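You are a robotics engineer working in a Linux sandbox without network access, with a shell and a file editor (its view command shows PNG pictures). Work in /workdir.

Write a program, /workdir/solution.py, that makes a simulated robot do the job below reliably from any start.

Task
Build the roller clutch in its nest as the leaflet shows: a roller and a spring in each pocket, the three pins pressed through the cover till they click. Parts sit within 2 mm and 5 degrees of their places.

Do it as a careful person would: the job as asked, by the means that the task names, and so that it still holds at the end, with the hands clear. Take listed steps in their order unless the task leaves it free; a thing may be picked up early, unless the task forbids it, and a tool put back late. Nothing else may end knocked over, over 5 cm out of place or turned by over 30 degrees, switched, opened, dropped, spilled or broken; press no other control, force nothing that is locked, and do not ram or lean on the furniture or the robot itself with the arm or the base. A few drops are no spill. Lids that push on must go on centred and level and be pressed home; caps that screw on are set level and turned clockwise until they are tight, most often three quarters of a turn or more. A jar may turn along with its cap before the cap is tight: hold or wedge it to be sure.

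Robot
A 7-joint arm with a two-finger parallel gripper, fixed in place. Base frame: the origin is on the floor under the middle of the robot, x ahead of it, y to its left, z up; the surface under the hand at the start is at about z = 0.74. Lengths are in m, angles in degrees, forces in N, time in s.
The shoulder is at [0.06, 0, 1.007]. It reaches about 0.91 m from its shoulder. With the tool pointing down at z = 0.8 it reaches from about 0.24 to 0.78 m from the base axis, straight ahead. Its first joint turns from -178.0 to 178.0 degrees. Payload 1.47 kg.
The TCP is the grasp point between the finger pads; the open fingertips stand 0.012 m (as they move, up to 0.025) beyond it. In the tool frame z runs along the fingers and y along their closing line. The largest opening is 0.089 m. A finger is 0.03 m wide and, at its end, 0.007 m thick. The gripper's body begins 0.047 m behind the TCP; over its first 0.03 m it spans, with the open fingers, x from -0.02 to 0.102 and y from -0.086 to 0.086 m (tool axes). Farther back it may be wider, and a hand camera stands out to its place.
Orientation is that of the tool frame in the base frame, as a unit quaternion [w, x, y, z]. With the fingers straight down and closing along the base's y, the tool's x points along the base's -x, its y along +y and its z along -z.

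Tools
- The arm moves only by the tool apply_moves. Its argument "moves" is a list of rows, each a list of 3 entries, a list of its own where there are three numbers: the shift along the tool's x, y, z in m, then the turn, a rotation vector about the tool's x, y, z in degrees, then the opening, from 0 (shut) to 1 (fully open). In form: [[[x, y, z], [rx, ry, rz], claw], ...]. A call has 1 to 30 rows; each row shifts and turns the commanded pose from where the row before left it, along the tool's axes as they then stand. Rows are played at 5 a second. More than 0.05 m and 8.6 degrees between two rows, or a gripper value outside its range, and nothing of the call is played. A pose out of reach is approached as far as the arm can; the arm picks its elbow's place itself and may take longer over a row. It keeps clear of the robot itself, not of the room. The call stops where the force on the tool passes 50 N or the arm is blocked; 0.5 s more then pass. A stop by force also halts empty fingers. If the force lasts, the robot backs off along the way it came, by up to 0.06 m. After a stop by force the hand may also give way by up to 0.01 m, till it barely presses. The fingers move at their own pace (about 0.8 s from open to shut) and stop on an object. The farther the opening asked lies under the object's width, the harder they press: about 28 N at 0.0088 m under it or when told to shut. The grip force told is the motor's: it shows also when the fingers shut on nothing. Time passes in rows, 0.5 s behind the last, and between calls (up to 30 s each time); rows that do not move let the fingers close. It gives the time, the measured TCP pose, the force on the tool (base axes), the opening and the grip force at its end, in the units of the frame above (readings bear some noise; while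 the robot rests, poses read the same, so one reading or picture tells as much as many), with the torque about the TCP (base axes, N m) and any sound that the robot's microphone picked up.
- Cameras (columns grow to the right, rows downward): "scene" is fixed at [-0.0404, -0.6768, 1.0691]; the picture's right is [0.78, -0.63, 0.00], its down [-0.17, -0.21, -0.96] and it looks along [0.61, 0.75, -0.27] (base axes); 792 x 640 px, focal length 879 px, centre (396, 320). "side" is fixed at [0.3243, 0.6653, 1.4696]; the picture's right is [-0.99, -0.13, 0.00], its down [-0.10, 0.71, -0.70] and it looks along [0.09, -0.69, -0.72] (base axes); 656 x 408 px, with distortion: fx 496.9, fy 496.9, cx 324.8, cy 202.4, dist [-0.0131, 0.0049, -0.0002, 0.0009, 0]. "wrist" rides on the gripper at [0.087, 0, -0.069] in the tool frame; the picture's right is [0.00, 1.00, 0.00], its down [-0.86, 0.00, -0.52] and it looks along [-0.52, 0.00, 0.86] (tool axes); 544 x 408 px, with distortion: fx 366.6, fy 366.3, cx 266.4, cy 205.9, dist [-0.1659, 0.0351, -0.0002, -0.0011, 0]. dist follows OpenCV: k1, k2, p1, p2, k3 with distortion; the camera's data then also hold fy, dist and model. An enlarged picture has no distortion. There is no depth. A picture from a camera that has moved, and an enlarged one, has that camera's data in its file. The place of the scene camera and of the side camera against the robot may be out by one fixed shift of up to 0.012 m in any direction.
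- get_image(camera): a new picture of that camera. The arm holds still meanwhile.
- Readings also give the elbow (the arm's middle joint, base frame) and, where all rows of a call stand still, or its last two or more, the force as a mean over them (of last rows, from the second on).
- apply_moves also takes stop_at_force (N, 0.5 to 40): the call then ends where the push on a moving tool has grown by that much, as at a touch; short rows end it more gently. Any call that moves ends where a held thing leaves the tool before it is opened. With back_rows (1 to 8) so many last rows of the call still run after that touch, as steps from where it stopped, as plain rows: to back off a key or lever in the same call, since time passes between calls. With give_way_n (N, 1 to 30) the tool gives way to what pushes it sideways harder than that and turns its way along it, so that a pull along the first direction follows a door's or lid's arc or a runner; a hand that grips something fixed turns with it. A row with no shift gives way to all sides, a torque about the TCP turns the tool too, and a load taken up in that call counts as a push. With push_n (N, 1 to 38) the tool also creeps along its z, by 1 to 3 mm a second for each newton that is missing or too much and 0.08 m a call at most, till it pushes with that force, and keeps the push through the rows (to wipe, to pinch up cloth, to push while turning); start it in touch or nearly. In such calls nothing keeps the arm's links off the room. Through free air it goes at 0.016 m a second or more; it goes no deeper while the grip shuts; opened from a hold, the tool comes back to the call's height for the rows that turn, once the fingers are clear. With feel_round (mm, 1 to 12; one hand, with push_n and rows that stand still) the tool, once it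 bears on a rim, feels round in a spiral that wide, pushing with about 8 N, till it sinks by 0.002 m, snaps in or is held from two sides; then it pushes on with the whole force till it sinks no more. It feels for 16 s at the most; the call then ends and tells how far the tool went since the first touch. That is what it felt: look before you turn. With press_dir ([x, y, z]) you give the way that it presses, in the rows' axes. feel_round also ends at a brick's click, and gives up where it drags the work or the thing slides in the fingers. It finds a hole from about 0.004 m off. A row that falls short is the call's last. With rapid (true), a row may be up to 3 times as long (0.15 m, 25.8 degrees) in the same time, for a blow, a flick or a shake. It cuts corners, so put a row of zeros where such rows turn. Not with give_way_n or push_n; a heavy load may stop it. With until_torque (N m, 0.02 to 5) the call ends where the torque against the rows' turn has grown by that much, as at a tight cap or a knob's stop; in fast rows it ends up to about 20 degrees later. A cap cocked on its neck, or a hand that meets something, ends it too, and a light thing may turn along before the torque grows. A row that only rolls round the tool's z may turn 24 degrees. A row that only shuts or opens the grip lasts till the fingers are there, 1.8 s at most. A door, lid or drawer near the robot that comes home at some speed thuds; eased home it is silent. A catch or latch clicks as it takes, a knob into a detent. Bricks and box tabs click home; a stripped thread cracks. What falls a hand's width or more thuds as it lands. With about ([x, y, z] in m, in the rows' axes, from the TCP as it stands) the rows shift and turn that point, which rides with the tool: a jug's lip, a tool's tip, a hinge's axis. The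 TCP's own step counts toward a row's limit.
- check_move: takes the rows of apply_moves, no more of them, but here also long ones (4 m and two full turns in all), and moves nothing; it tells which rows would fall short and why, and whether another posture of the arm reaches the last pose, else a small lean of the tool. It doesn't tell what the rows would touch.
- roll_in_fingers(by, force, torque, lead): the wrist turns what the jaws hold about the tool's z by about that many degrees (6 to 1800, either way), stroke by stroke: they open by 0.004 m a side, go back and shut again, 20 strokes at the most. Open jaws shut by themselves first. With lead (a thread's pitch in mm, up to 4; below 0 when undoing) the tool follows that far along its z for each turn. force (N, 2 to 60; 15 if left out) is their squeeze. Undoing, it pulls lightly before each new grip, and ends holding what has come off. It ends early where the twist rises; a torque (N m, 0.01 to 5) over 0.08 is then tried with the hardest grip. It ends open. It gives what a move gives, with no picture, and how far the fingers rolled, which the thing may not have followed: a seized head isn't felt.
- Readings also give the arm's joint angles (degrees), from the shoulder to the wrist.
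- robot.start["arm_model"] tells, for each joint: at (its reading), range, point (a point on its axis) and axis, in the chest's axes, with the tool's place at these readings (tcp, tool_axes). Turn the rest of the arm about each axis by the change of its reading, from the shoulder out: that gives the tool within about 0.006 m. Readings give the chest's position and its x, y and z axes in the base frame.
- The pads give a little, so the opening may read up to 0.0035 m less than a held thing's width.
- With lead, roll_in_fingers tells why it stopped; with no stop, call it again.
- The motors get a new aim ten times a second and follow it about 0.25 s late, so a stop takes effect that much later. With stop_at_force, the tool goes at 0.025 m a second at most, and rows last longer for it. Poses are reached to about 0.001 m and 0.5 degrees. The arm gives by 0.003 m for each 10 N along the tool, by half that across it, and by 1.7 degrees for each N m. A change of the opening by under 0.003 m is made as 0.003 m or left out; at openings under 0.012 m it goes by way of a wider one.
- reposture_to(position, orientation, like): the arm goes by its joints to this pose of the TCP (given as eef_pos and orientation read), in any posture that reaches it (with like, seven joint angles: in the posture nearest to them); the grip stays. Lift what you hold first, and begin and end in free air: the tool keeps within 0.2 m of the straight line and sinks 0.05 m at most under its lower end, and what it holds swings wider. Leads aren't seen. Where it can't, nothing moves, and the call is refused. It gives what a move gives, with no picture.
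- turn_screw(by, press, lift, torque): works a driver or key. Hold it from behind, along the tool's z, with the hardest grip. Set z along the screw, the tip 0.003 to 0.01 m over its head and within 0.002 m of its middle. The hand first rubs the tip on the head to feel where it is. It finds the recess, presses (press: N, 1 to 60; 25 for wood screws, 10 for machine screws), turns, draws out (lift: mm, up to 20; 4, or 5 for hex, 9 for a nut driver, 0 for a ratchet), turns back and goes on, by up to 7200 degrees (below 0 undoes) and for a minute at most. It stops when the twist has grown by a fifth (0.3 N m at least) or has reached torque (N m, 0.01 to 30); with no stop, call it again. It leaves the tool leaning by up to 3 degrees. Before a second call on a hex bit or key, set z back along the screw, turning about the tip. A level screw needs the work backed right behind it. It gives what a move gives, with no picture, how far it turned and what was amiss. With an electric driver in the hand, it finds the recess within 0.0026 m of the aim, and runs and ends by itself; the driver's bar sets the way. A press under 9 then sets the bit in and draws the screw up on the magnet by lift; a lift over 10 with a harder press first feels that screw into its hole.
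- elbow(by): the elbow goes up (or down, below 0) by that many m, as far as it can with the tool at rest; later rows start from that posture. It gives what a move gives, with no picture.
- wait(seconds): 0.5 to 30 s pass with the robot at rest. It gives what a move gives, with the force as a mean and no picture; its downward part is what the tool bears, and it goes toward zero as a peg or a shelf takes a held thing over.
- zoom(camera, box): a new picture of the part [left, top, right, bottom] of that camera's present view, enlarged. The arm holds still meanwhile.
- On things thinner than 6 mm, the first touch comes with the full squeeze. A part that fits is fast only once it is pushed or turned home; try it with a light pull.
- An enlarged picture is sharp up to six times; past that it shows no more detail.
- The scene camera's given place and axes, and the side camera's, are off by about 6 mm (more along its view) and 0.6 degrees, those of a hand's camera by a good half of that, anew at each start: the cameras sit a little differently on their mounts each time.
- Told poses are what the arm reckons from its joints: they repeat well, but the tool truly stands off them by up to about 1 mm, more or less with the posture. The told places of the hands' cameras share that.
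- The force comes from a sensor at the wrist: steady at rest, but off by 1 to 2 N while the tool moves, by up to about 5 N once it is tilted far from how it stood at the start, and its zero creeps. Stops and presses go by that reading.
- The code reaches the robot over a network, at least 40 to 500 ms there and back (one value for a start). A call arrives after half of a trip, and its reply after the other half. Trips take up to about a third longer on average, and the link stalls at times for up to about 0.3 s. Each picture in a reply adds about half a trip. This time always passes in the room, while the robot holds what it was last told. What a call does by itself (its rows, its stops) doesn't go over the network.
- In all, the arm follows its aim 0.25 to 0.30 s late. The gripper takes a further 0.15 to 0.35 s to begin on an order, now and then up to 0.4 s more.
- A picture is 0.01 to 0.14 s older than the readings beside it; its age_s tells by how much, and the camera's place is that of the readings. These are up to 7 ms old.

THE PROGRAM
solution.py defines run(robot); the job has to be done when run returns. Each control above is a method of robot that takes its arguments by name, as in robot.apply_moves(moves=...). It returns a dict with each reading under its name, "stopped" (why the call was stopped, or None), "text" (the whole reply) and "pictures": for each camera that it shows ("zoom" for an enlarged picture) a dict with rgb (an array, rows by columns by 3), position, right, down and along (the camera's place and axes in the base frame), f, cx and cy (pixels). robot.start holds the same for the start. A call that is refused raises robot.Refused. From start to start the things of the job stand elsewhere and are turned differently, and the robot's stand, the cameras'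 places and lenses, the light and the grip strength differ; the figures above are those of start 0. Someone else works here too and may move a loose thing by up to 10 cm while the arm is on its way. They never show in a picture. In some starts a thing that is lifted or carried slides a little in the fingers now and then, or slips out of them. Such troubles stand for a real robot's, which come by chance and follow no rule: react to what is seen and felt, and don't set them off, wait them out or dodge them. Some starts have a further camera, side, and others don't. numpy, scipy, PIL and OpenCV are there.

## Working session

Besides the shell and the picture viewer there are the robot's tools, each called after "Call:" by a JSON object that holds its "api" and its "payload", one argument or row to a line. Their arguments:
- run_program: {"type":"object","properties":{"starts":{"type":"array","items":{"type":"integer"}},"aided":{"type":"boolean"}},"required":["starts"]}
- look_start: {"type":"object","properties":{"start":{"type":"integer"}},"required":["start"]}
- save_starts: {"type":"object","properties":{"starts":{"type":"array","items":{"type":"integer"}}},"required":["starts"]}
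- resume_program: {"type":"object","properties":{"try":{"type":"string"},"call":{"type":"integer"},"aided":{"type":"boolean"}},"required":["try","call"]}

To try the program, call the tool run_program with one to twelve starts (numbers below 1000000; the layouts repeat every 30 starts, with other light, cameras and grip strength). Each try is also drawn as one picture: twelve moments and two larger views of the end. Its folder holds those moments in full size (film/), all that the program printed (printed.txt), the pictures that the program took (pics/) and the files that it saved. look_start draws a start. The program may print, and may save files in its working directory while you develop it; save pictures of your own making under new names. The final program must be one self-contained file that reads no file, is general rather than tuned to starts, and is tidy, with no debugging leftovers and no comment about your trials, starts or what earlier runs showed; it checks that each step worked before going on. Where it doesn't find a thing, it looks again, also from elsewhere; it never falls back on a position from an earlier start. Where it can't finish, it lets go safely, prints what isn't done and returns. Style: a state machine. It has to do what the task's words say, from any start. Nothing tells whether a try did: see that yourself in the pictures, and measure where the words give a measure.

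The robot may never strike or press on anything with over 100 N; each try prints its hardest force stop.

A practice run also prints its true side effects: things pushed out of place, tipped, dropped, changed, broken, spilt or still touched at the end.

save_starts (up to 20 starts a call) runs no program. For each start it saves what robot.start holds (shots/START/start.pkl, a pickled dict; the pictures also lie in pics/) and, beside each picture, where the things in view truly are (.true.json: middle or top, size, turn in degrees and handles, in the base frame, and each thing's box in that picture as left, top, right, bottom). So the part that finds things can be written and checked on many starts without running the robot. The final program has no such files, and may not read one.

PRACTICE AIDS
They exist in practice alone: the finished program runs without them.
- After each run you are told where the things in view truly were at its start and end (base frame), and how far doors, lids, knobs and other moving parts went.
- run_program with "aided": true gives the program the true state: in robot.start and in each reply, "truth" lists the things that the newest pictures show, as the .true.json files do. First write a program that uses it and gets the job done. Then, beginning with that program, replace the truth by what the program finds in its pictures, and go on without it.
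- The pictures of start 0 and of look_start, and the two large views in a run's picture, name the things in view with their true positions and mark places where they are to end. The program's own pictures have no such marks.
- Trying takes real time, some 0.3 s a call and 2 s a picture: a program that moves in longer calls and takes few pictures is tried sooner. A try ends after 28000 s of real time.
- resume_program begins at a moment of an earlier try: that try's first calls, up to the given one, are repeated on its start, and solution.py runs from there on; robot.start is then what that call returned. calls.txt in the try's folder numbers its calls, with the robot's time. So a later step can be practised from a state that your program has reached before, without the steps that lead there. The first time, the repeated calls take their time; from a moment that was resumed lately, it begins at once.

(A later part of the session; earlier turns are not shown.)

View /workdir/pics/a.png

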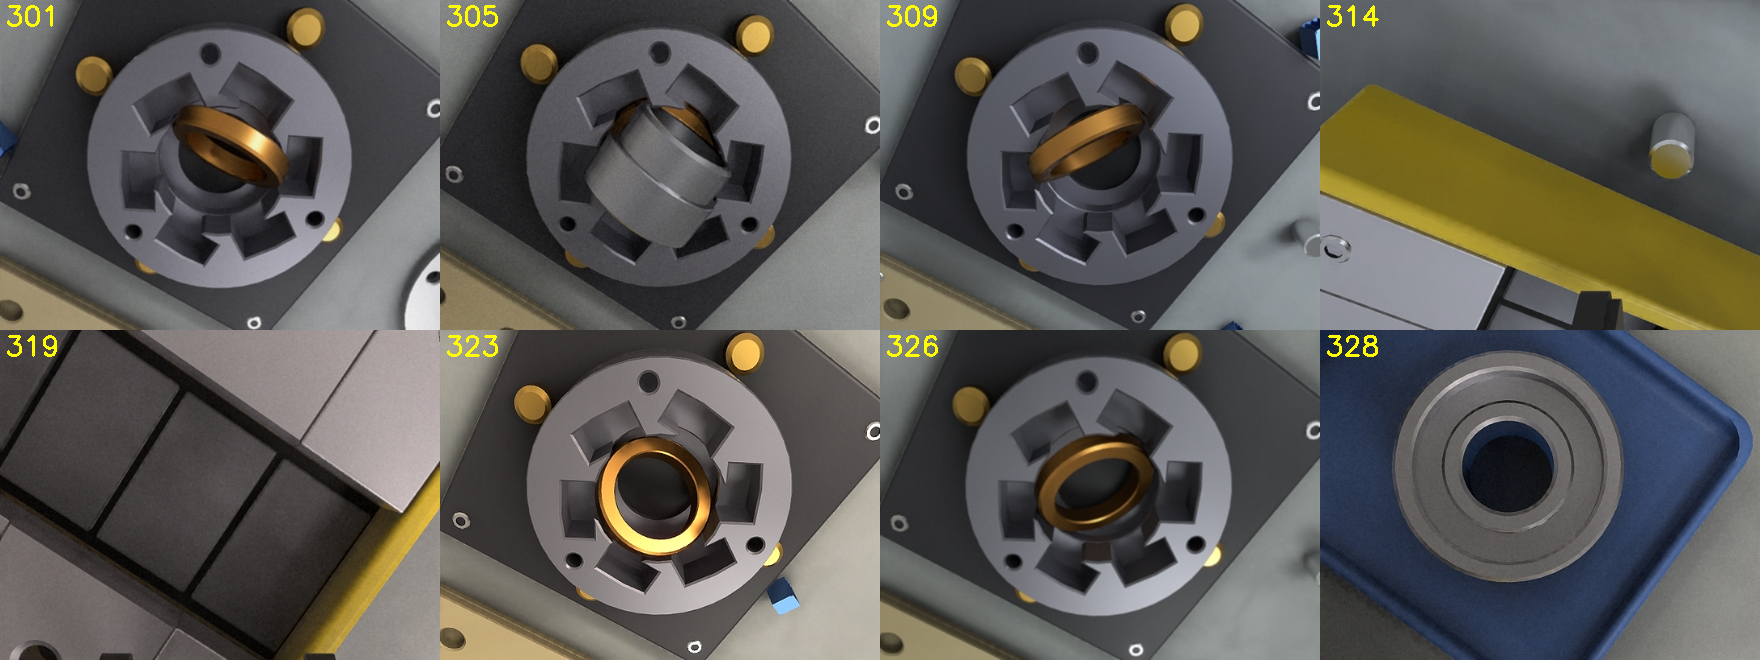

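```bash
cd /workdir && ls && ls dev src* | head -80 && wc -l src/*.py dev/final_v10.py && diff -r src src_v10 | head -300
```

```text
__pycache__
build.sh
dev
mont.py
pics
runs
shots
solution.py
src
src_v1
src_v10
src_v2
src_v3
src_v4
src_v5
src_v6
src_v7
src_v8
src_v9
start0
summ.py
summ2.py
dev:
base.py
cal0.pkl
cal1.pkl
cal1.py
cal2.py
cal3.py
core.py
dbg.py
e1.py
e10.py
e11.py
e12.py
e13.py
e14.py
e15.py
e16.py
e17.py
e18.py
e19.py
e2.py
e20.py
e3.py
e4.py
e5.py
e6.py
e7.py
e8.py
e9.py
ed.py
ends.py
f.sh
final_v10.py
fit0.py
h.pkl
insp.py
lg.sh
lib.py
lint.py
m1.py
miss.py
mont.py
o1.py
o2.py
ortho.py
p1.py
s1.py
show.py
slips.py
sum.py
t1.py
t10.py
t11.py
t12.py
t2.py
t3.py
t4.py
t5.py
t6.py
t7.py
t8.py
t9.py
view.py
x.pkl
xp.py
yaw.py

src:
a_head.py
b_shapes.py
c_vision.py
d_arm.py
e_find.py
f_map.py
g_plan.py
h_job.py

src_v1:
a_head.py
b_shapes.py
    95 src/a_head.py
   112 src/b_shapes.py
   180 src/c_vision.py
   225 src/d_arm.py
   206 src/e_find.py
   248 src/f_map.py
   277 src/g_plan.py
   642 src/h_job.py
  1952 dev/final_v10.py
  3937 total
diff -r src/e_find.py src_v10/e_find.py
115,116c115
<     steep = spun(turn(y=50), 360, 20) + spun(turn(y=70), 360, 20) + spun(lying, 180, 15)
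<     return [level] + leaning + {"race": [turn(y=180)] + spun(lying, 360, 15), "ring": steep}.get(kind, [])
---
>     return [level] + leaning + {"race": [turn(y=180)] + spun(lying, 360, 15), "ring": spun(lying, 180, 15)}.get(kind, [])
144c143
<     point = part.pose({"pin": (0, 0, 20.5), "ring": (-20.5, 0, 8)}.get(part.kind, part.shape.middle))
---
>     point = part.pose({"pin": (0, 0, 20.5), "ring": (20.5, 0, 8)}.get(part.kind, part.shape.middle))
diff -r src/f_map.py src_v10/f_map.py
162c162
<     levels = {"pin": (50, 42), "cover": (58, 50, 42), "race": (44, 37, 30), "ring": (44, 37, 29, 21, 13)}.get(kind, (44, 37))
---
>     levels = {"pin": (50, 42), "cover": (58, 50, 42), "race": (44, 37, 30)}.get(kind, (44, 37))
diff -r src/g_plan.py src_v10/g_plan.py
27,31c27
<     """A tool pose for taking hold of a part.
< 
<     `purpose` is "fit" (into the clutch), "shift" (to a free spot), "erect" (stand it up on one),
<     "pinch" (lift it out of the bore) or "drag" (into the open).
<     """
---
>     """`purpose` is "fit" (into the clutch), "shift" (to a free spot), "erect" (stand it up on one) or "drag" (into the open)."""
181,192d176
< def pinching_grasps(part):
<     """Grasps across the highest piece of the wall of a ring that leans."""
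<     if part.kind == "ring" and not part.upright:
<         frame = Pose(part.middle, turn(z=heading(part.pose.axes[:, 2])))
<         ahead, aside, up = frame.inverse()(part.corners).T
<         for bite, side in product((10, 8, 6, 4), (-90, 90)):
<             between = ahead[(up > up.max() - bite - 2) & (np.abs(aside) < 17.6)]
<             width = float(np.ptp(between))
<             p = frame((between.min() + width / 2, 0, up.max() - bite + fingertip(width)))
<             yield Grasp("pinch", p, frame.yaw + side, 0.0, width, 5 - 0.3 * bite)
< 
< 
240c224
<     grasps = [*shifting_grasps(part), *settling_grasps(part, side), *pinching_grasps(part), *dragging_grasps(part)]
---
>     grasps = [*shifting_grasps(part), *settling_grasps(part, side), *dragging_grasps(part)]
diff -r src/h_job.py src_v10/h_job.py
349c349
<             if stray.score > (0.26 if stray.kind == "ring" else 0.4):
---
>             if stray.score > 0.4:
427c427
<         if not (4 if turnable or grasp.purpose == "pinch" else grasp.width - 3.5) < arm.width < grasp.width + 2:
---
>         if not (4 if turnable else grasp.width - 3.5) < arm.width < grasp.width + 2:
432,433d431
<         if grasp.purpose == "pinch":
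<             return self.fish_out
435,448d432
< 
<     def fish_out(self):
<         """Lifts the pinched ring, which comes to hang between the pads, stands it on a free spot and tips it over."""
<         arm, part = self.arm, self.part
<         arm.gripped = part.shape.height
<         self.held = centred(Pose((0, 0, fingertip(arm.gripped) + part.shape.radius - 6), turn(x=90)), part.shape)
<         goal = free_spot(part, self.held, 0, 0, self.bench, self.obstacles(), self.vacated) or self.grasp.tool
<         self.travel(goal.shifted(8 * UP))
<         arm.feel(goal.shifted(-30 * UP), force=2)
<         self.let_go(2)
<         aside = arm.aim @ Pose((0, 28, -6))
<         arm.feel(aside, force=6, stride=4)
<         part.pose = Pose(aside.p * (1, 1, 0))
<         return self.choose
```

```bash
cd /workdir && cp dev/final_v10.py solution.py && cat src/h_job.py | sed -n 1,340p
```

```text
# ---------------------------------------------------------------- the job

@dataclass(eq=False)
class Seat:
    """A place in the clutch, in the housing's frame."""
    kind: str
    pose: Pose
    rim: float              # the height from which the part is lowered into it
    outward: float = 0.0    # the heading away from the housing's axis
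    filled: bool = False    # the part has been seen in it
    felt: bool = False      # the part has been felt to go all the way down
    error: Pose = Pose()    # where the part has been seen, counted from its place
    nudges: int = 0

    @property
    def along(self):
        """How far the top of a roller or spring stands from its place, toward the pocket's wide end."""
        return self.error((0, 0, 19))[1]

    def askew(self, degrees, mm):
        """Whether the part stands turned or aside in its place by more than that; the cover's holes allow a third of the turn."""
        if self.kind == "spring":
            return abs(self.error.yaw) > degrees or self.along < -mm
        if self.kind == "cover":
            return abs(self.error.yaw) > degrees / 3
        return self.kind == "roller" and self.along > 1.5 + mm

    @property
    def done(self):
        return self.filled and self.felt and (self.nudges > 3 or not self.askew(2.5, 1))


def leaflet_seats():
    """The seats in the order of the leaflet's steps."""
    seats = [Seat("ring", Pose((0, 0, RING_SEAT)), HOUSING_TOP), Seat("race", Pose((0, 0, POCKET_FLOOR)), HOUSING_TOP)]
    for kind, place in (("roller", (30.4, 0.0, POCKET_FLOOR)), ("spring", (30.7, SPRING_PLACE, POCKET_FLOOR))):
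        seats += [Seat(kind, Pose(axes=turn(z=angle)) @ Pose(place), HOUSING_TOP, angle) for angle in range(0, 360, 60)]
    seats.append(Seat("cover", Pose((0, 0, HOUSING_TOP), turn(z=FIRST_HOLE)), POCKET_FLOOR + SHAPES["race"].height))
    for angle in FIRST_HOLE + vec(0, 120, 240):
        foot = PIN_CIRCLE * toward(angle) + (HOUSING_TOP + COVER_PLATE - 16) * UP
        seats.append(Seat("pin", Pose(foot), HOUSING_TOP + COVER_PLATE, angle))
    return seats


class Job:
    """A state machine: each state is a method that returns the next one, or None at the end."""
    MOST_MISHAPS, MOST_SEARCHES, MOST_APPROACHES, LOOKING_OPENING = 12, 6, 60, 26

    def __init__(self, robot):
        self.arm = Arm(robot)
        self.seats = leaflet_seats()
        self.housing = self.bench = None
        self.parts, self.shunned, self.vacated = [], [], []
        self.seat, self.part, self.grasp, self.held = self.seats[0], None, None, None
        self.mishaps = self.searches = self.approaches = self.surveys = self.seen_high = 0
        self.unsure = False

    def run(self):
        state = self.find_housing
        while state:
            try:
                state = state()
            except (Mishap, self.arm.robot.Refused) as trouble:
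                print(f"{state.__name__}: {trouble}")
                self.mishaps += 1
                self.unsure = True
                state = self.recover if self.mishaps <= self.MOST_MISHAPS + 3 else None
        missing = [seat.kind for seat in self.seats if not seat.done or seat.askew(5, 2)]
        print("Not done: " + ", ".join(missing) if missing else "The clutch is built.")

    # -- what stands where

    def seats_of(self, *kinds):
        return [seat for seat in self.seats if seat.kind in kinds]

    def roller_beside(self, spring):
        return next(seat for seat in self.seats_of("roller") if seat.outward == spring.outward)

    def built(self):
        return [Part(seat.kind, self.housing @ seat.pose) for seat in self.seats if seat.filled]

    def obstacles(self):
        return Obstacles(self.bench, [part for part in self.parts if part is not self.part and part.score > 0.28] + self.built())

    def promise(self, part):
        """How likely a part is there and can be had; failures at its place count against it."""
        return part.score - 0.2 * sum(apart(part.middle, old.p) < 25 for old in self.shunned)

    def fitting_turn(self):
        """The tool's yaw at the seat that twists the wrist least, and the side of the pads for the part."""
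        straight = bearing(self.housing.p)
        if self.seat.kind in SMALL:
            outward = self.housing.yaw + self.seat.outward
            return (outward, -1) if abs(wrap(outward - straight)) < 80 else (outward + 180, 1)
        if self.seat.kind == "cover" and self.held:
            error = (self.housing @ self.seat.pose).yaw - (tool_pose(UP, straight) @ self.held).yaw
            return straight + wrap(error, 120), 0
        return straight, 0

    def righting_pitch(self):
        """The tool's pitch at which the held part stands upright."""
        axis = self.held.axes[:, 2]
        return wrap(np.degrees(np.arctan2(axis[0], -axis[2])), 180 if self.part.kind in ("roller", "ring") else 360)

    def tool_at(self, foot):
        """The tool pose that has the held part upright over its seat with its foot at that height."""
        tool = tool_pose((0, 0, 0), self.fitting_turn()[0], self.righting_pitch())
        return tool.shifted((*self.housing(self.seat.pose.p)[:2], foot) - (tool @ self.held).p)

    # -- getting about

    def hand_cloud(self):
        """Points on the hand and on what it holds, in the tool frame."""
        points = hand_points(round(max(self.arm.width, self.arm.opening)))
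        return np.vstack([points, self.held(self.part.shape.hull)]) if self.held else points

    def above(self, pose, gap, margin, obstacles):
        """That pose, raised as far as needed to keep the hand and its load `gap` above all that is within `margin`."""
        return pose.shifted(max(obstacles.depth(pose(self.hand_cloud()), margin).max() + gap, 0) * UP)

    def travel(self, *goals):
        """Goes up, across by way of these poses and down to the last, clear of everything on the map."""
        arm, obstacles, cloud = self.arm, self.obstacles(), self.hand_cloud()
        for stops in ([arm.aim, *goals], [arm.aim, drawn_in(arm.aim), *goals[:-1], drawn_in(goals[-1]), goals[-1]]):
            route, easy = [], True
            for start, goal in zip(stops, stops[1:]):
                way = [start] + arm.way(start, goal, 25, 10)
                height = max(pose.p[2] + max(obstacles.depth(pose(cloud), 20).max() + 14, 50 - pose(cloud)[:, 2].min())
                             for pose in way)
                way = [pose.shifted(max(height - pose.p[2], 0) * UP) for pose in way]
                route, easy = route + [way[0], way[-1]], easy and all(map(within_reach, way[1:-1]))
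            if easy:
                break
        arm.move(*route, goals[-1], brisk=not self.held)

    def way_round(self, goal):
        """Poses that bring a small part round the housing to its seat, never over the bore or other pockets."""
        start, centre = self.arm.aim, self.housing.p * (1, 1, 0)
        outward = heading(self.housing(self.seat.pose.p) - centre)
        sweep = wrap(heading(start.p - centre) - outward)
        angles = [outward + np.sign(sweep) * angle for angle in (125, 75, 25) if angle < abs(sweep) - 10]
        first, last = (wrap(pose.yaw - bearing(pose.p)) for pose in (start, goal))
        poses = []
        for angle, twist in zip(angles, np.linspace(first, last, len(angles) + 1)[1:]):
            place = centre + 85 * toward(angle) + goal.p[2] * UP
            poses.append(tool_pose(place, bearing(place) + twist))
        return poses

    def let_go(self, lift):
        """Eases the grip and then opens it a little, so that the fingers guide the part as it drops."""
        width = self.arm.width
        for opening in (width - 2, width + 1.3, max(width + 7, 16)):
            self.arm.grip(opening)
        self.held = None
        self.arm.move(self.arm.aim.shifted(lift * UP), settle=1)

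    # -- looking

    def sweep(self, radius, pitch, angles):
        """Pictures of strips of the bench from high up."""
        views = []
        for angle in angles:
            self.arm.move(camera_over(around_shoulder(radius, angle, 340), angle, pitch), brisk=True)
            views += [self.arm.zoom([left, 0, left + 290, 218]) for left in (0, 254)]
        return views

    def look_down(self, twist, pitch, height):
        """A picture of the whole housing from above, with the tool so turned."""
        top, yaw = self.housing((0, 0, HOUSING_TOP)), bearing(self.housing.p) + twist
        pose = camera_over(top + height * (UP + np.tan(np.radians(19 - pitch)) * toward(yaw)), yaw, pitch)
        self.arm.opening = self.LOOKING_OPENING
        self.arm.raise_elbow()
        if self.bench:
            self.travel(self.above(pose, 10, 8, self.obstacles()))
        else:
            self.arm.move(pose, brisk=True)
        return self.arm.look_at(top, 58)

    def locate_housing(self, view):
        """Takes the housing's place from a picture that shows it clearly; it has some play in its nest."""
        view, cover = view.copy(), self.seats_of("cover")[0]
        for part in self.built():
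            if part.kind in ("race", "pin"):
                view.hide(part.corners[part.corners[:, 2] > HOUSING_TOP])
        if self.held:
            view.hide((view.tool @ self.held)(self.part.shape.hull * 1.05))
        kind, within = ("cover", cover.pose @ Pose(axes=cover.error.axes)) if cover.filled else ("housing", Pose())
        pose, score = match(view, SHAPES[kind], self.housing @ within, 3, STANDING)
        if score > 0.3:
            self.housing = Pose(pose.p * (1, 1, 0), self.housing.axes if cover.filled else turn(z=pose.yaw))

    def look_into(self, seat, view):
        """Notes whether the seat has its part; `view` shows the housing from straight above."""
        place, hue = self.housing @ seat.pose, self.bench.hue
        if seat.kind in ("roller", "spring"):
            view = self.arm.look_at(place((0, 3, 19)), 16)
        starts = {"roller": [Pose((0, along, 0)) for along in (0, 2.5, 5, 7.5, 10)]
                  + [resting("roller", turn(x=-lean), vec(0, 5.5, 0), 0) for lean in (29, 42)],
                  "spring": [Pose(axes=turn(z=angle) @ end) for angle, end in product((0, -8, 8), (np.eye(3), MIRROR))],
                  "pin": [Pose(proud * UP) for proud in (0, 5, 10)]}.get(seat.kind, [Pose()])
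        shape = SHAPES.get(seat.kind + " end", SHAPES[seat.kind])
        play = LEVEL if seat.kind in ("roller", "spring") else STANDING
        pose, score = max((match(view, shape, place @ start, 1.5, play) for start in starts), key=lambda trial: trial[1])
        if seat.kind == "cover":
            pose = match_holes([view], pose)[0]
        error = seat.error = place.inverse() @ pose
        if seat.kind == "ring":
            seat.filled = score > 0.4 and colour_at([view], pose((20.5, 0, 8)), hue)[0] < -0.5 and error.p[2] < 4
        elif seat.kind == "spring":
            seat.filled = score > 0.4 and colour_at([view], pose((0, 0, 19)), hue)[0] > 0.4 and apart(error.p, (0, 0)) < 2.2
        else:
            seat.filled = score > (0.45 if seat.kind == "roller" else 0.34)
        seat.felt = seat.felt and seat.filled

    def viewpoints(self, yaw, pitch):
        """Two tool poses for a close look at the chosen part, turned as near to `yaw` as leaves the sight free."""
        middle, small = self.part.middle, self.part.kind in SMALL
        others, everything = self.obstacles(), Obstacles(self.bench, self.parts + self.built())
        inward = np.sign(450 - apart(middle, SHOULDER)) * toward(bearing(middle))
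        choices = []
        for aside, lean in product(sorted(range(-150, 181, 30), key=abs), (pitch, 20, 35)):
            poses, cost = [], abs(aside) / 30 + abs(lean - pitch) / 15
            for slant in np.radians(vec(8, 28) - lean if small else vec(16, 24) - lean):
                eye = middle + (135 if small else 165) * (np.cos(slant) * UP + np.sin(slant) * toward(yaw + aside))
                nearer = (self.above(camera_over(eye + way * inward, yaw + aside, lean), 10, 20, everything)
                          for way in range(0, 80, 8))
                poses.append(next(filter(within_reach, nearer), None))
                if poses[-1]:
                    sight = np.linspace(middle + 5 * UP, poses[-1](MOUNT.p), 50)
                    cost += sum((others.depth(sight, margin) > 0).sum() for margin in (0, 4, 8)) / 1.5
            choices += [(cost, poses)] * all(poses)
            if choices and min(cost for cost, _ in choices) <= abs(aside) / 30:
                break
        return min(choices, key=lambda choice: choice[0], default=(0, []))[1]

    def inspect(self, yaw, pitch):
        """Measures the chosen part in two close pictures, the tool turned as it will be for the grasp."""
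        part, views = self.part, []
        for pose in self.viewpoints(yaw, pitch):
            self.travel(pose)
            views.append(self.arm.look_at(part.middle, part.shape.radius + 16))
        lookalikes = ["roller", "pin"] if part.kind == "roller" else [part.kind]
        for reach in (6, 17):
            found = identify(views, lookalikes, part.middle, part.level * (part.level > 6), reach, self.bench.hue, True)
            if found and found.kind == part.kind and found.score > (0.42 if part.kind in SMALL else 0.33):
                if min(fit([view], part.shape, found.pose, LEVEL, 0.6)[1] for view in views) > 0.25:
                    break
        else:
            return None
        flat = abs(wrap(found.pose.tilt, 90)) < 8
        floors = [0, PLATE_TOP] + [HOUSING_TOP + COVER_PLATE * (part.kind == "pin")] * int(flat)
        self.seen_high = next((found.level - floor for floor in floors if abs(found.level - floor) < 3.5), 0)
        return found.pose.shifted(-self.seen_high * UP)

    def sight_held(self, pushed=False):
        """Looks at the part in the fingers and notes where it has slid, swung or been pushed up; tells whether it was seen."""
        shape, held = self.part.shape, self.held
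        view = self.arm.look_at((self.arm.pose @ held)(shape.middle), shape.radius + 12)
        tool = view.tool.shifted(self.seen_high * (self.grasp.tool.axes[2] @ view.tool.axes.T))
        middle = held(shape.middle)

        def best_fit(starts, swing):
            slid = [slide([view], shape, tool @ pose, 0.8, 0.8) for pose in starts]
            pose = max(slid, key=lambda trial: trial[1] + 0.03 * (trial is slid[0]))[0]
            return fit([view], shape, pose, vec(4, 1, 4, swing / 8, swing, 10), 1.2, tool.axes)

        if pushed:
            pose, score = best_fit([held.shifted(-way * UP) for way in range(13)], 15)
        else:
            slides = [held.shifted((way, 0, 0)) for way in sorted(np.linspace(-8, 8, 11), key=abs)]
            swings = [Pose(middle, turn(y=angle)) @ pose.shifted(-middle)
                      for angle, pose in product((0, -8, 8, -16, 16, -28, 28), slides)]
            straight, swung = best_fit(slides, 0), best_fit(swings, 15)
            doubt = 0.25 if self.part.upright and self.part.kind in SMALL else 0.08
            pose, score = swung if swung[1] > straight[1] + doubt else straight
        if score < 0.3:
            return False
        if self.part.kind == "cover":
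            matched, clearness = match_holes([view], pose, 20)
            pose = matched if clearness > 0.35 else pose
        seen, sight = centred(tool.inverse() @ pose, shape), held.p - MOUNT.p
        change = seen @ held.inverse()
        across = np.linalg.norm(np.cross(seen.p - held.p, sight)) / np.linalg.norm(sight)
        if across > 1.7 or np.linalg.norm(seen.p - held.p) > 4.5 or change.tilt > 3.5:
            self.held = seen
        elif self.part.kind == "cover":
            self.held = Pose(held.p, turn(z=change.yaw) @ held.axes)
        return True

    # -- states: getting to know the bench

    def find_housing(self):
        self.arm.opening = self.LOOKING_OPENING
        for radius, angle in product((545, 470, 620), (0, 20, -20)):
            views = self.sweep(radius, 16, [angle]) + [self.arm.zoom([127, 0, 417, 218])]
            found = find_large(views, "housing", GRID[..., 0] < 690)
            if found.score > 0.3 and seeing(views, found.pose((0, 0, HOUSING_TOP)), margin=35):
                self.housing = found.pose
                return self.calibrate
        print("The housing is nowhere to be seen.")
        return self.finish

    def calibrate(self):
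        """Finds how the camera sits on the hand by looking at the housing from all sides."""
        self.arm.mount_error = Pose()
        stands = ((0, 10, 165), (-110, 0, 170), (-70, 30, 150), (-45, 0, 135), (45, 0, 135), (70, 30, 150), (110, 0, 170))
        self.arm.mount_error, self.housing = sight_mount([self.look_down(*stand) for stand in stands], self.housing)
        return self.gauge

    def gauge(self):
        """Touches the top of the housing, and from then on counts heights from the bench under it."""
        arm, top = self.arm, self.housing((0, 0, HOUSING_TOP))
        arm.opening = 66
        goal = tool_pose(top + fingertip(arm.opening) * UP, bearing(top))
        arm.move(goal.shifted(40 * UP), goal.shifted(5 * UP))
        arm.feel(goal.shifted(-4.5 * UP), force=3, stride=1.0)
        level = arm.pose.p[2] - fingertip(arm.width) - HOUSING_TOP
        arm.move(goal.shifted(60 * UP), settle=1)
        arm.origin = arm.origin + level * UP
        arm.aim, self.housing.p[2] = arm.aim.shifted(-level * UP), 0
        return self.survey

    def survey(self):
        """Maps the bench and all loose parts; each survey looks from other places than the last, every second farther out."""
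        self.arm.rise(240)
        self.arm.opening = self.LOOKING_OPENING
        self.surveys += 1
        stagger, views = (0, 30, -25, 15, -10)[(self.surveys - 1) % 5], []
        rings = [(365, 8), (455, 16), (585, 16), (690, 24)] + [(690, 36)] * (self.surveys % 2 == 0)
        for (radius, pitch), way in zip(rings, (1, -1, 1, -1, 1)):
            self.arm.unwind()
            radius += stagger
            ends = np.degrees(np.arcsin(np.clip((self.housing.p[1] + vec(-310, 310) + stagger) / radius, -0.8, 0.8)))
            count = int(np.radians(ends[1] - ends[0]) * radius / 240) + 2
            views += self.sweep(radius, pitch, np.linspace(*ends, count)[::way])
        self.bench = self.bench or Bench(self.housing, views)
        self.bench.learn(views)
        kinds = [seat.kind for seat in self.seats_of("cover", "race", "ring")[::-1] if not seat.filled]
        larger = find_large_parts(views, self.bench, kinds, [old.p for old in self.shunned if old.purpose == "look"])
        self.bench.settle(larger)
```

```bash
cd /workdir && cat src/h_job.py | sed -n 340,642p
```

```text
        self.bench.settle(larger)
        self.part, self.parts = None, larger + find_small_parts(views, self.bench, larger)
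        return self.choose if self.surveys == 1 else self.search_housing

    def search_housing(self):
        """Looks for a part that has come down on the clutch itself."""
        if not all(seat.filled for seat in self.seats_of(self.seat.kind)):
            views = [self.look_down(twist, pitch, 190) for twist, pitch in ((70, 0), (0, 19), (-70, 0))]
            stray = find_on_housing(views, self.seat.kind, self.bench, self.built())
            if stray.score > (0.26 if stray.kind == "ring" else 0.4):
                self.parts.append(stray)
        return self.choose

    # -- states: fetching a part

    def choose(self):
        """Takes the next seat in the leaflet's order, and the likeliest part for it."""
        self.unsure = False
        seat = next((seat for seat in self.seats if not seat.done), None)
        if seat is None:
            return self.finish
        if seat is not self.seat:
            self.seat, self.vacated, self.mishaps, self.searches, self.approaches = seat, [], 0, 0, 0
        parts = [part for part in self.parts if part.kind == seat.kind and self.promise(part) > 0.28 - 0.12 * self.searches]
        strays = [part for part in parts if part.level > 28]
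        if seat.filled and not strays:
            return self.nudge if seat.felt else self.press
        self.part = max(strays or parts, key=self.promise, default=None)
        self.approaches += bool(self.part)
        self.searches += not self.part
        if self.searches > self.MOST_SEARCHES or self.approaches > self.MOST_APPROACHES:
            print(f"No {seat.kind} can be found and fetched.")
            return self.finish
        return self.approach if self.part else self.survey

    def approach(self):
        """Looks closely at the part and settles on a grasp."""
        arm, part, side = self.arm, self.part, self.fitting_turn()[1]
        arm.opening = self.LOOKING_OPENING
        arm.unwind()
        grasp = best_grasp(part, side, self.obstacles(), self.shunned, bearing(part.middle))
        doubt = Grasp("look", part.middle, 0, 0, 0, 0)
        self.shunned.append(doubt)
        for _ in range(3):
            yaw, pitch = (grasp.yaw, np.clip(grasp.pitch, 0, 35)) if grasp else (bearing(part.middle), 30)
            pose = self.inspect(yaw, pitch)
            if pose is None:
                self.parts.remove(part)
                if part.score < 0.4 or self.mishaps:
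                    return self.choose
                raise Mishap(f"the {part.kind} is not where it was seen")
            moved = apart(pose(part.shape.middle), part.middle) > 7
            part.pose, part.score = pose, 1.0
            self.parts = [part] + [other for other in self.parts
                                   if apart(other.middle, part.middle) > (9 if other.score > 0.45 else 17)]
            if part.kind not in SMALL:
                self.bench.settle([part])
            grasp = best_grasp(part, side, self.obstacles(), self.shunned, yaw)
            if grasp is None:
                doubt.purpose = "none"
                raise Mishap(f"the {part.kind} cannot be grasped where it is")
            if abs(wrap(grasp.yaw - yaw)) < 12 and not moved:
                break
        self.shunned.remove(doubt)
        self.grasp = grasp
        return self.drag if grasp.purpose == "drag" else self.pick

    def drag(self):
        """Draws a part that no grasp can get at into the open, with the shut fingertips bearing on its top."""
        arm, part, tool = self.arm, self.part, self.grasp.tool
        self.shunned.append(self.grasp)
        arm.grip(0)
        self.travel(self.above(tool.shifted(26 * UP), 3, 8, self.obstacles()))
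        arm.draw(tool, way_out(part, tool, self.obstacles()), 4)
        part.pose = part.pose.shifted(0.9 * (arm.pose.p - tool.p) * (1, 1, 0))
        return self.choose

    def pick(self):
        arm, grasp, part = self.arm, self.grasp, self.part
        arm.opening = grasp.opening
        over = grasp.tool.shifted((part.corners[:, 2].max() + 4 - grasp.tool(hand_points(grasp.opening))[:, 2].min()) * UP)
        self.shunned.append(grasp)
        self.travel(self.above(over, 3, 8, self.obstacles()))
        if not arm.feel(grasp.tool, force=4) and arm.pose.p[2] > grasp.p[2] + 1.5:
            raise Mishap(f"the fingers met something on their way down to the {part.kind}")
        arm.grip(0)
        turnable = grasp.purpose == "shift" and part.kind in SMALL
        if not (4 if turnable or grasp.purpose == "pinch" else grasp.width - 3.5) < arm.width < grasp.width + 2:
            raise Mishap(f"the fingers closed to {arm.width:.1f} mm, not on the {part.kind}")
        self.shunned.pop()
        arm.gripped = arm.width
        self.held = centred(arm.pose.inverse() @ (squared(part, grasp.yaw, arm.width) if turnable else part.pose), part.shape)
        if grasp.purpose == "pinch":
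            return self.fish_out
        return self.carry if grasp.purpose == "fit" and not self.seat.filled else self.set_down

    def fish_out(self):
        """Lifts the pinched ring, which comes to hang between the pads, stands it on a free spot and tips it over."""
        arm, part = self.arm, self.part
        arm.gripped = part.shape.height
        self.held = centred(Pose((0, 0, fingertip(arm.gripped) + part.shape.radius - 6), turn(x=90)), part.shape)
        goal = free_spot(part, self.held, 0, 0, self.bench, self.obstacles(), self.vacated) or self.grasp.tool
        self.travel(goal.shifted(8 * UP))
        arm.feel(goal.shifted(-30 * UP), force=2)
        self.let_go(2)
        aside = arm.aim @ Pose((0, 28, -6))
        arm.feel(aside, force=6, stride=4)
        part.pose = Pose(aside.p * (1, 1, 0))
        return self.choose

    def set_down(self):
        """Takes the held part to a free spot, and stands it up there if the grasp allows that."""
        arm, part = self.arm, self.part
        stays_lying = self.grasp.purpose == "shift" and not part.upright

        def place():
            pitch = self.grasp.pitch if stays_lying else np.clip(self.righting_pitch(), SHALLOWEST - 8, STEEPEST + 4)
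            spot = free_spot(part, self.held, pitch, self.fitting_turn()[1], self.bench, self.obstacles(), self.vacated)
            return spot or self.grasp.tool

        self.vacated.append(part.middle)
        goal, before = place(), self.held
        self.travel(goal.shifted(12 * UP))
        if self.sight_held() and self.held is not before:
            goal = place()
            self.travel(goal.shifted(12 * UP))
        arm.move(goal.shifted(5 * UP))
        arm.feel(goal.shifted(-3 * UP), force=2, stride=1.0)
        part.pose = arm.pose @ self.held
        part.pose.p[2] -= part.level
        self.let_go(25)
        return self.recover if self.unsure else self.choose

    # -- states: fitting it

    def carry(self):
        """Brings the part over its seat, and measures the housing and the part in the fingers there."""
        arm, seat, before = self.arm, self.seat, self.held
        goal = self.tool_at(seat.rim + 12)
        if seat.kind in SMALL:
            self.travel(*self.way_round(goal), goal)
            self.locate_housing(arm.look_at(self.housing((0, 0, HOUSING_TOP)), 52))
        else:
            self.travel(goal)
        if not self.sight_held() or abs(self.righting_pitch()) > 8 or abs(self.held.p[0] - before.p[0]) > 4:
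            raise Mishap(f"the {seat.kind} sits badly in the fingers")
        return self.insert

    def wedge_in(self, offset, slant):
        """Slips the spring in at a slant between the pocket's end and a roller that is in its way."""
        frame, edge = self.housing @ self.seat.pose, vec(0, -4.35, 0)
        upright = frame.inverse() @ self.tool_at(POCKET_FLOOR).shifted(offset)

        def leaning(angle, along, depth):
            """The spring's low edge that far from the pocket's end and that deep in it."""
            place = (0, POCKET_END - SPRING_PLACE - along, HOUSING_TOP - POCKET_FLOOR - depth)
            return frame @ Pose(place, turn(x=angle)) @ Pose(-edge) @ upright

        width, slope = 8.7 * np.cos(np.radians(slant)), np.tan(np.radians(slant))
        self.arm.move(self.tool_at(self.seat.rim + 6), leaning(slant, 0.5, -3))
        way = [leaning(slant, 0.5, 0.5 * slope - 0.3), leaning(slant, width + 0.5, (width + 0.5) * slope - 0.5)]
        way += [leaning(angle, 8.7 * np.cos(np.radians(angle)) + 0.5, width * slope) for angle in np.linspace(slant, 0, 5)[1:]]
        return self.arm.feel(*way, force=12, stride=1.0)

    def attempts(self):
        """Offsets from the seat (outward, round the housing) to try in turn, each with a slant for a spring."""
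        offsets = [(0, 0), (0.8, 0), (-0.8, 0), (0, 0.8), (0, -0.8), (1.7, 0), (-1.7, 0), (0, 1.6), (0, -1.6)]
        straight = [(offset, 0) for offset in offsets]
        if self.seat.kind != "spring":
            return straight
        crowding = self.roller_beside(self.seat).along
        slanted = [((out, 0), 20 if crowding < 5 else 30) for out in (0, 0.7, -0.7, 0, 1.3, -1.3)]
        return straight[:4] + slanted[:3] + straight[5:7] if crowding < 1.2 else slanted

    def insert(self):
        """Lowers the part into its seat as far as the fingers can follow, trying round about where it catches."""
        arm, seat = self.arm, self.seat
        floor = HOUSING_TOP + COVER_PLATE * (seat.kind in ("pin", "cover"))
        for offset, slant in self.attempts():
            offset = turn(z=self.housing.yaw + seat.outward) @ (*offset, 0)
            tips = self.tool_at(0)(hand_points(round(arm.width)))[:, 2].min()
            foot = max(seat.pose.p[2] - 1.0, floor + 0.6 - tips)
            deep = max(foot, 41.0) if seat.kind == "pin" else foot + (0.8 if seat.kind == "ring" else 2.2)
            arm.move(self.tool_at(seat.rim + 2.5).shifted(offset))
            unloaded = arm.force
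            if slant and not self.wedge_in(offset, slant):
                arm.move(arm.aim.shifted(6 * UP), settle=1)
                continue
            arm.feel(self.tool_at(foot).shifted(offset), force=4, stride=1.2)
            arm.work_down(self.tool_at(deep).p[2], unloaded, 14 if slant else 10 if seat.kind in ("pin", "cover") else 8)
            stiff = seat.kind in SMALL and (arm.force - unloaded)[2] > 6
            if stiff:
                self.sight_held(pushed=True)
            reached = (arm.pose @ self.held).p[2]
            if reached < HOLDS[seat.kind].entered:
                arm.relax(unloaded)
                self.let_go(seat.rim + self.part.shape.height + 3 - reached - tips)
                self.parts.remove(self.part)
                seat.felt = seat.kind in ("roller", "spring") and reached < deep + 0.5 and not stiff
                return self.check if seat.felt else self.press
            arm.move(arm.aim.shifted((seat.rim + 2.5 - reached + arm.pose.p[2] - arm.aim.p[2]) * UP), settle=1)
        raise Mishap(f"the {seat.kind} does not go into its place")

    def press(self):
        """Presses the part home with the fingertips, and feels whether its top is where it should be."""
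        arm, seat, hold = self.arm, self.seat, HOLDS[self.seat.kind]
        top = seat.pose.p[2] + SHAPES[seat.kind].height
        top = max(top, HOUSING_TOP) if seat.kind in SMALL else top
        spot = self.housing(seat.pose.p + hold.offset * toward(seat.outward))
        goal = tool_pose((*spot[:2], top + fingertip(hold.pressing[0])), self.fitting_turn()[0])
        arm.grip(hold.pressing[0])
        self.travel(goal.shifted(max(62 - top, 18) * UP))
        unloaded, clicks = arm.force, arm.clicks
        if arm.feel(goal.shifted(4 * UP), force=4, stride=2.5):
            arm.feel(goal.shifted(-3 * UP), force=4, stride=1.0)
        arm.work_down(goal.p[2] + 0.8, unloaded, hold.pressing[1])
        proud = arm.pose.p[2] - goal.p[2]
        arm.move(goal.shifted(max(70 - top, 25) * UP), settle=1)
        seat.felt = -2 < proud < (1.9 if arm.clicks > clicks else 1.4)
        if not seat.felt:
            raise Mishap(f"the top of the {seat.kind} is {proud:.1f} mm off its height")
        return self.check

    def stroke(self, lean, outward, top, start, end, pressure):
        """Draws the inner edge of the shut fingertips along the pocket, bearing lightly on what is at that height."""
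        (yaw, side), frame = self.fitting_turn(), self.housing @ self.seat.pose
        tool = tool_pose((0, 0, 0), yaw, -side * lean)
        tool = tool.shifted(frame((outward, start, top - POCKET_FLOOR)) - tool((15 * side, 0, fingertip(0))))
        self.arm.grip(0)
        self.travel(tool.shifted(26 * UP))
        self.arm.draw(tool, (end - start) * frame.axes[:, 1], pressure)

    def turn_cover(self):
        """Takes the cover by its hub where it lies and turns its holes over the housing's."""
        arm, hold, error = self.arm, HOLDS["cover"], self.seat.error
        hub = (self.housing @ self.seat.pose @ error)((0, 0, hold.tips[0] + fingertip(hold.width)))
        grasp = tool_pose(hub, bearing(hub))
        arm.opening = hold.width + 10
        self.travel(grasp.shifted(25 * UP))
        if not arm.feel(grasp, force=4):
            raise Mishap("the fingers met something on their way down to the cover")
        arm.grip(0)
        arm.feel(tool_pose(hub, bearing(hub) - error.yaw), force=10)
        self.let_go(25)

    def nudge(self):
        """Turns the cover; lays a spring flat against the pocket's end; tips a leaning roller back, or draws it to its place."""
        seat = self.seat
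        seat.nudges += 1
        if seat.kind == "cover":
            self.turn_cover()
        elif seat.kind == "spring":
            self.stroke(20, 0, HOUSING_TOP - 1, -5.5, -2.5, 4)
        elif seat.error.tilt > 10 or seat.along > 7.5 and seat.nudges == 1:
            self.stroke(0, -7, HOUSING_TOP, 25, 8, 2)
        else:
            self.stroke(20, 0, HOUSING_TOP - 1, min(seat.along + 1.5, 8), 0.5, 4)
        return self.check

    def check(self):
        """Looks whether the part is in its seat; after a mishap, and at the end of a step, at all seats of its kind."""
        seat, alike = self.seat, self.seats_of(self.seat.kind)
        twist = np.clip(wrap(self.arm.aim.yaw - bearing(self.housing.p)), -70, 70)
        view = self.look_down(twist, 19, 160)
        if seat.kind != "cover":
            self.locate_housing(view)
        for other in alike if self.unsure or seat is alike[-1] else [seat]:
            self.look_into(other, view)
            if other.kind == "spring":
                self.look_into(self.roller_beside(other), view)
        if seat.kind == "pin" and not any(pin.filled for pin in alike):
            self.look_into(self.seats_of("cover")[0], view)
        if self.unsure:
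            return self.survey
        if not seat.filled:
            raise Mishap(f"the {seat.kind} is not seen in its place")
        return self.choose

    # -- states: trouble and the end

    def recover(self):
        """Sets down what is still held, gets clear and looks at everything afresh."""
        arm = self.arm
        if arm.gripped and self.mishaps <= self.MOST_MISHAPS + 1:
            arm.move(arm.aim.shifted(30 * UP))
            return self.set_down
        if arm.gripped:
            arm.feel(arm.aim.shifted(-arm.aim.p[2] * UP), force=3)
        self.held = None
        arm.grip(min(arm.width + 8, FULL_OPENING))
        arm.rise(150)
        if self.mishaps > self.MOST_MISHAPS:
            return self.finish
        arm.unwind()
        return self.check if self.bench else self.find_housing

    def finish(self):
        self.arm.rise(220)
        return None


def run(robot):
    Job(robot).run()
```

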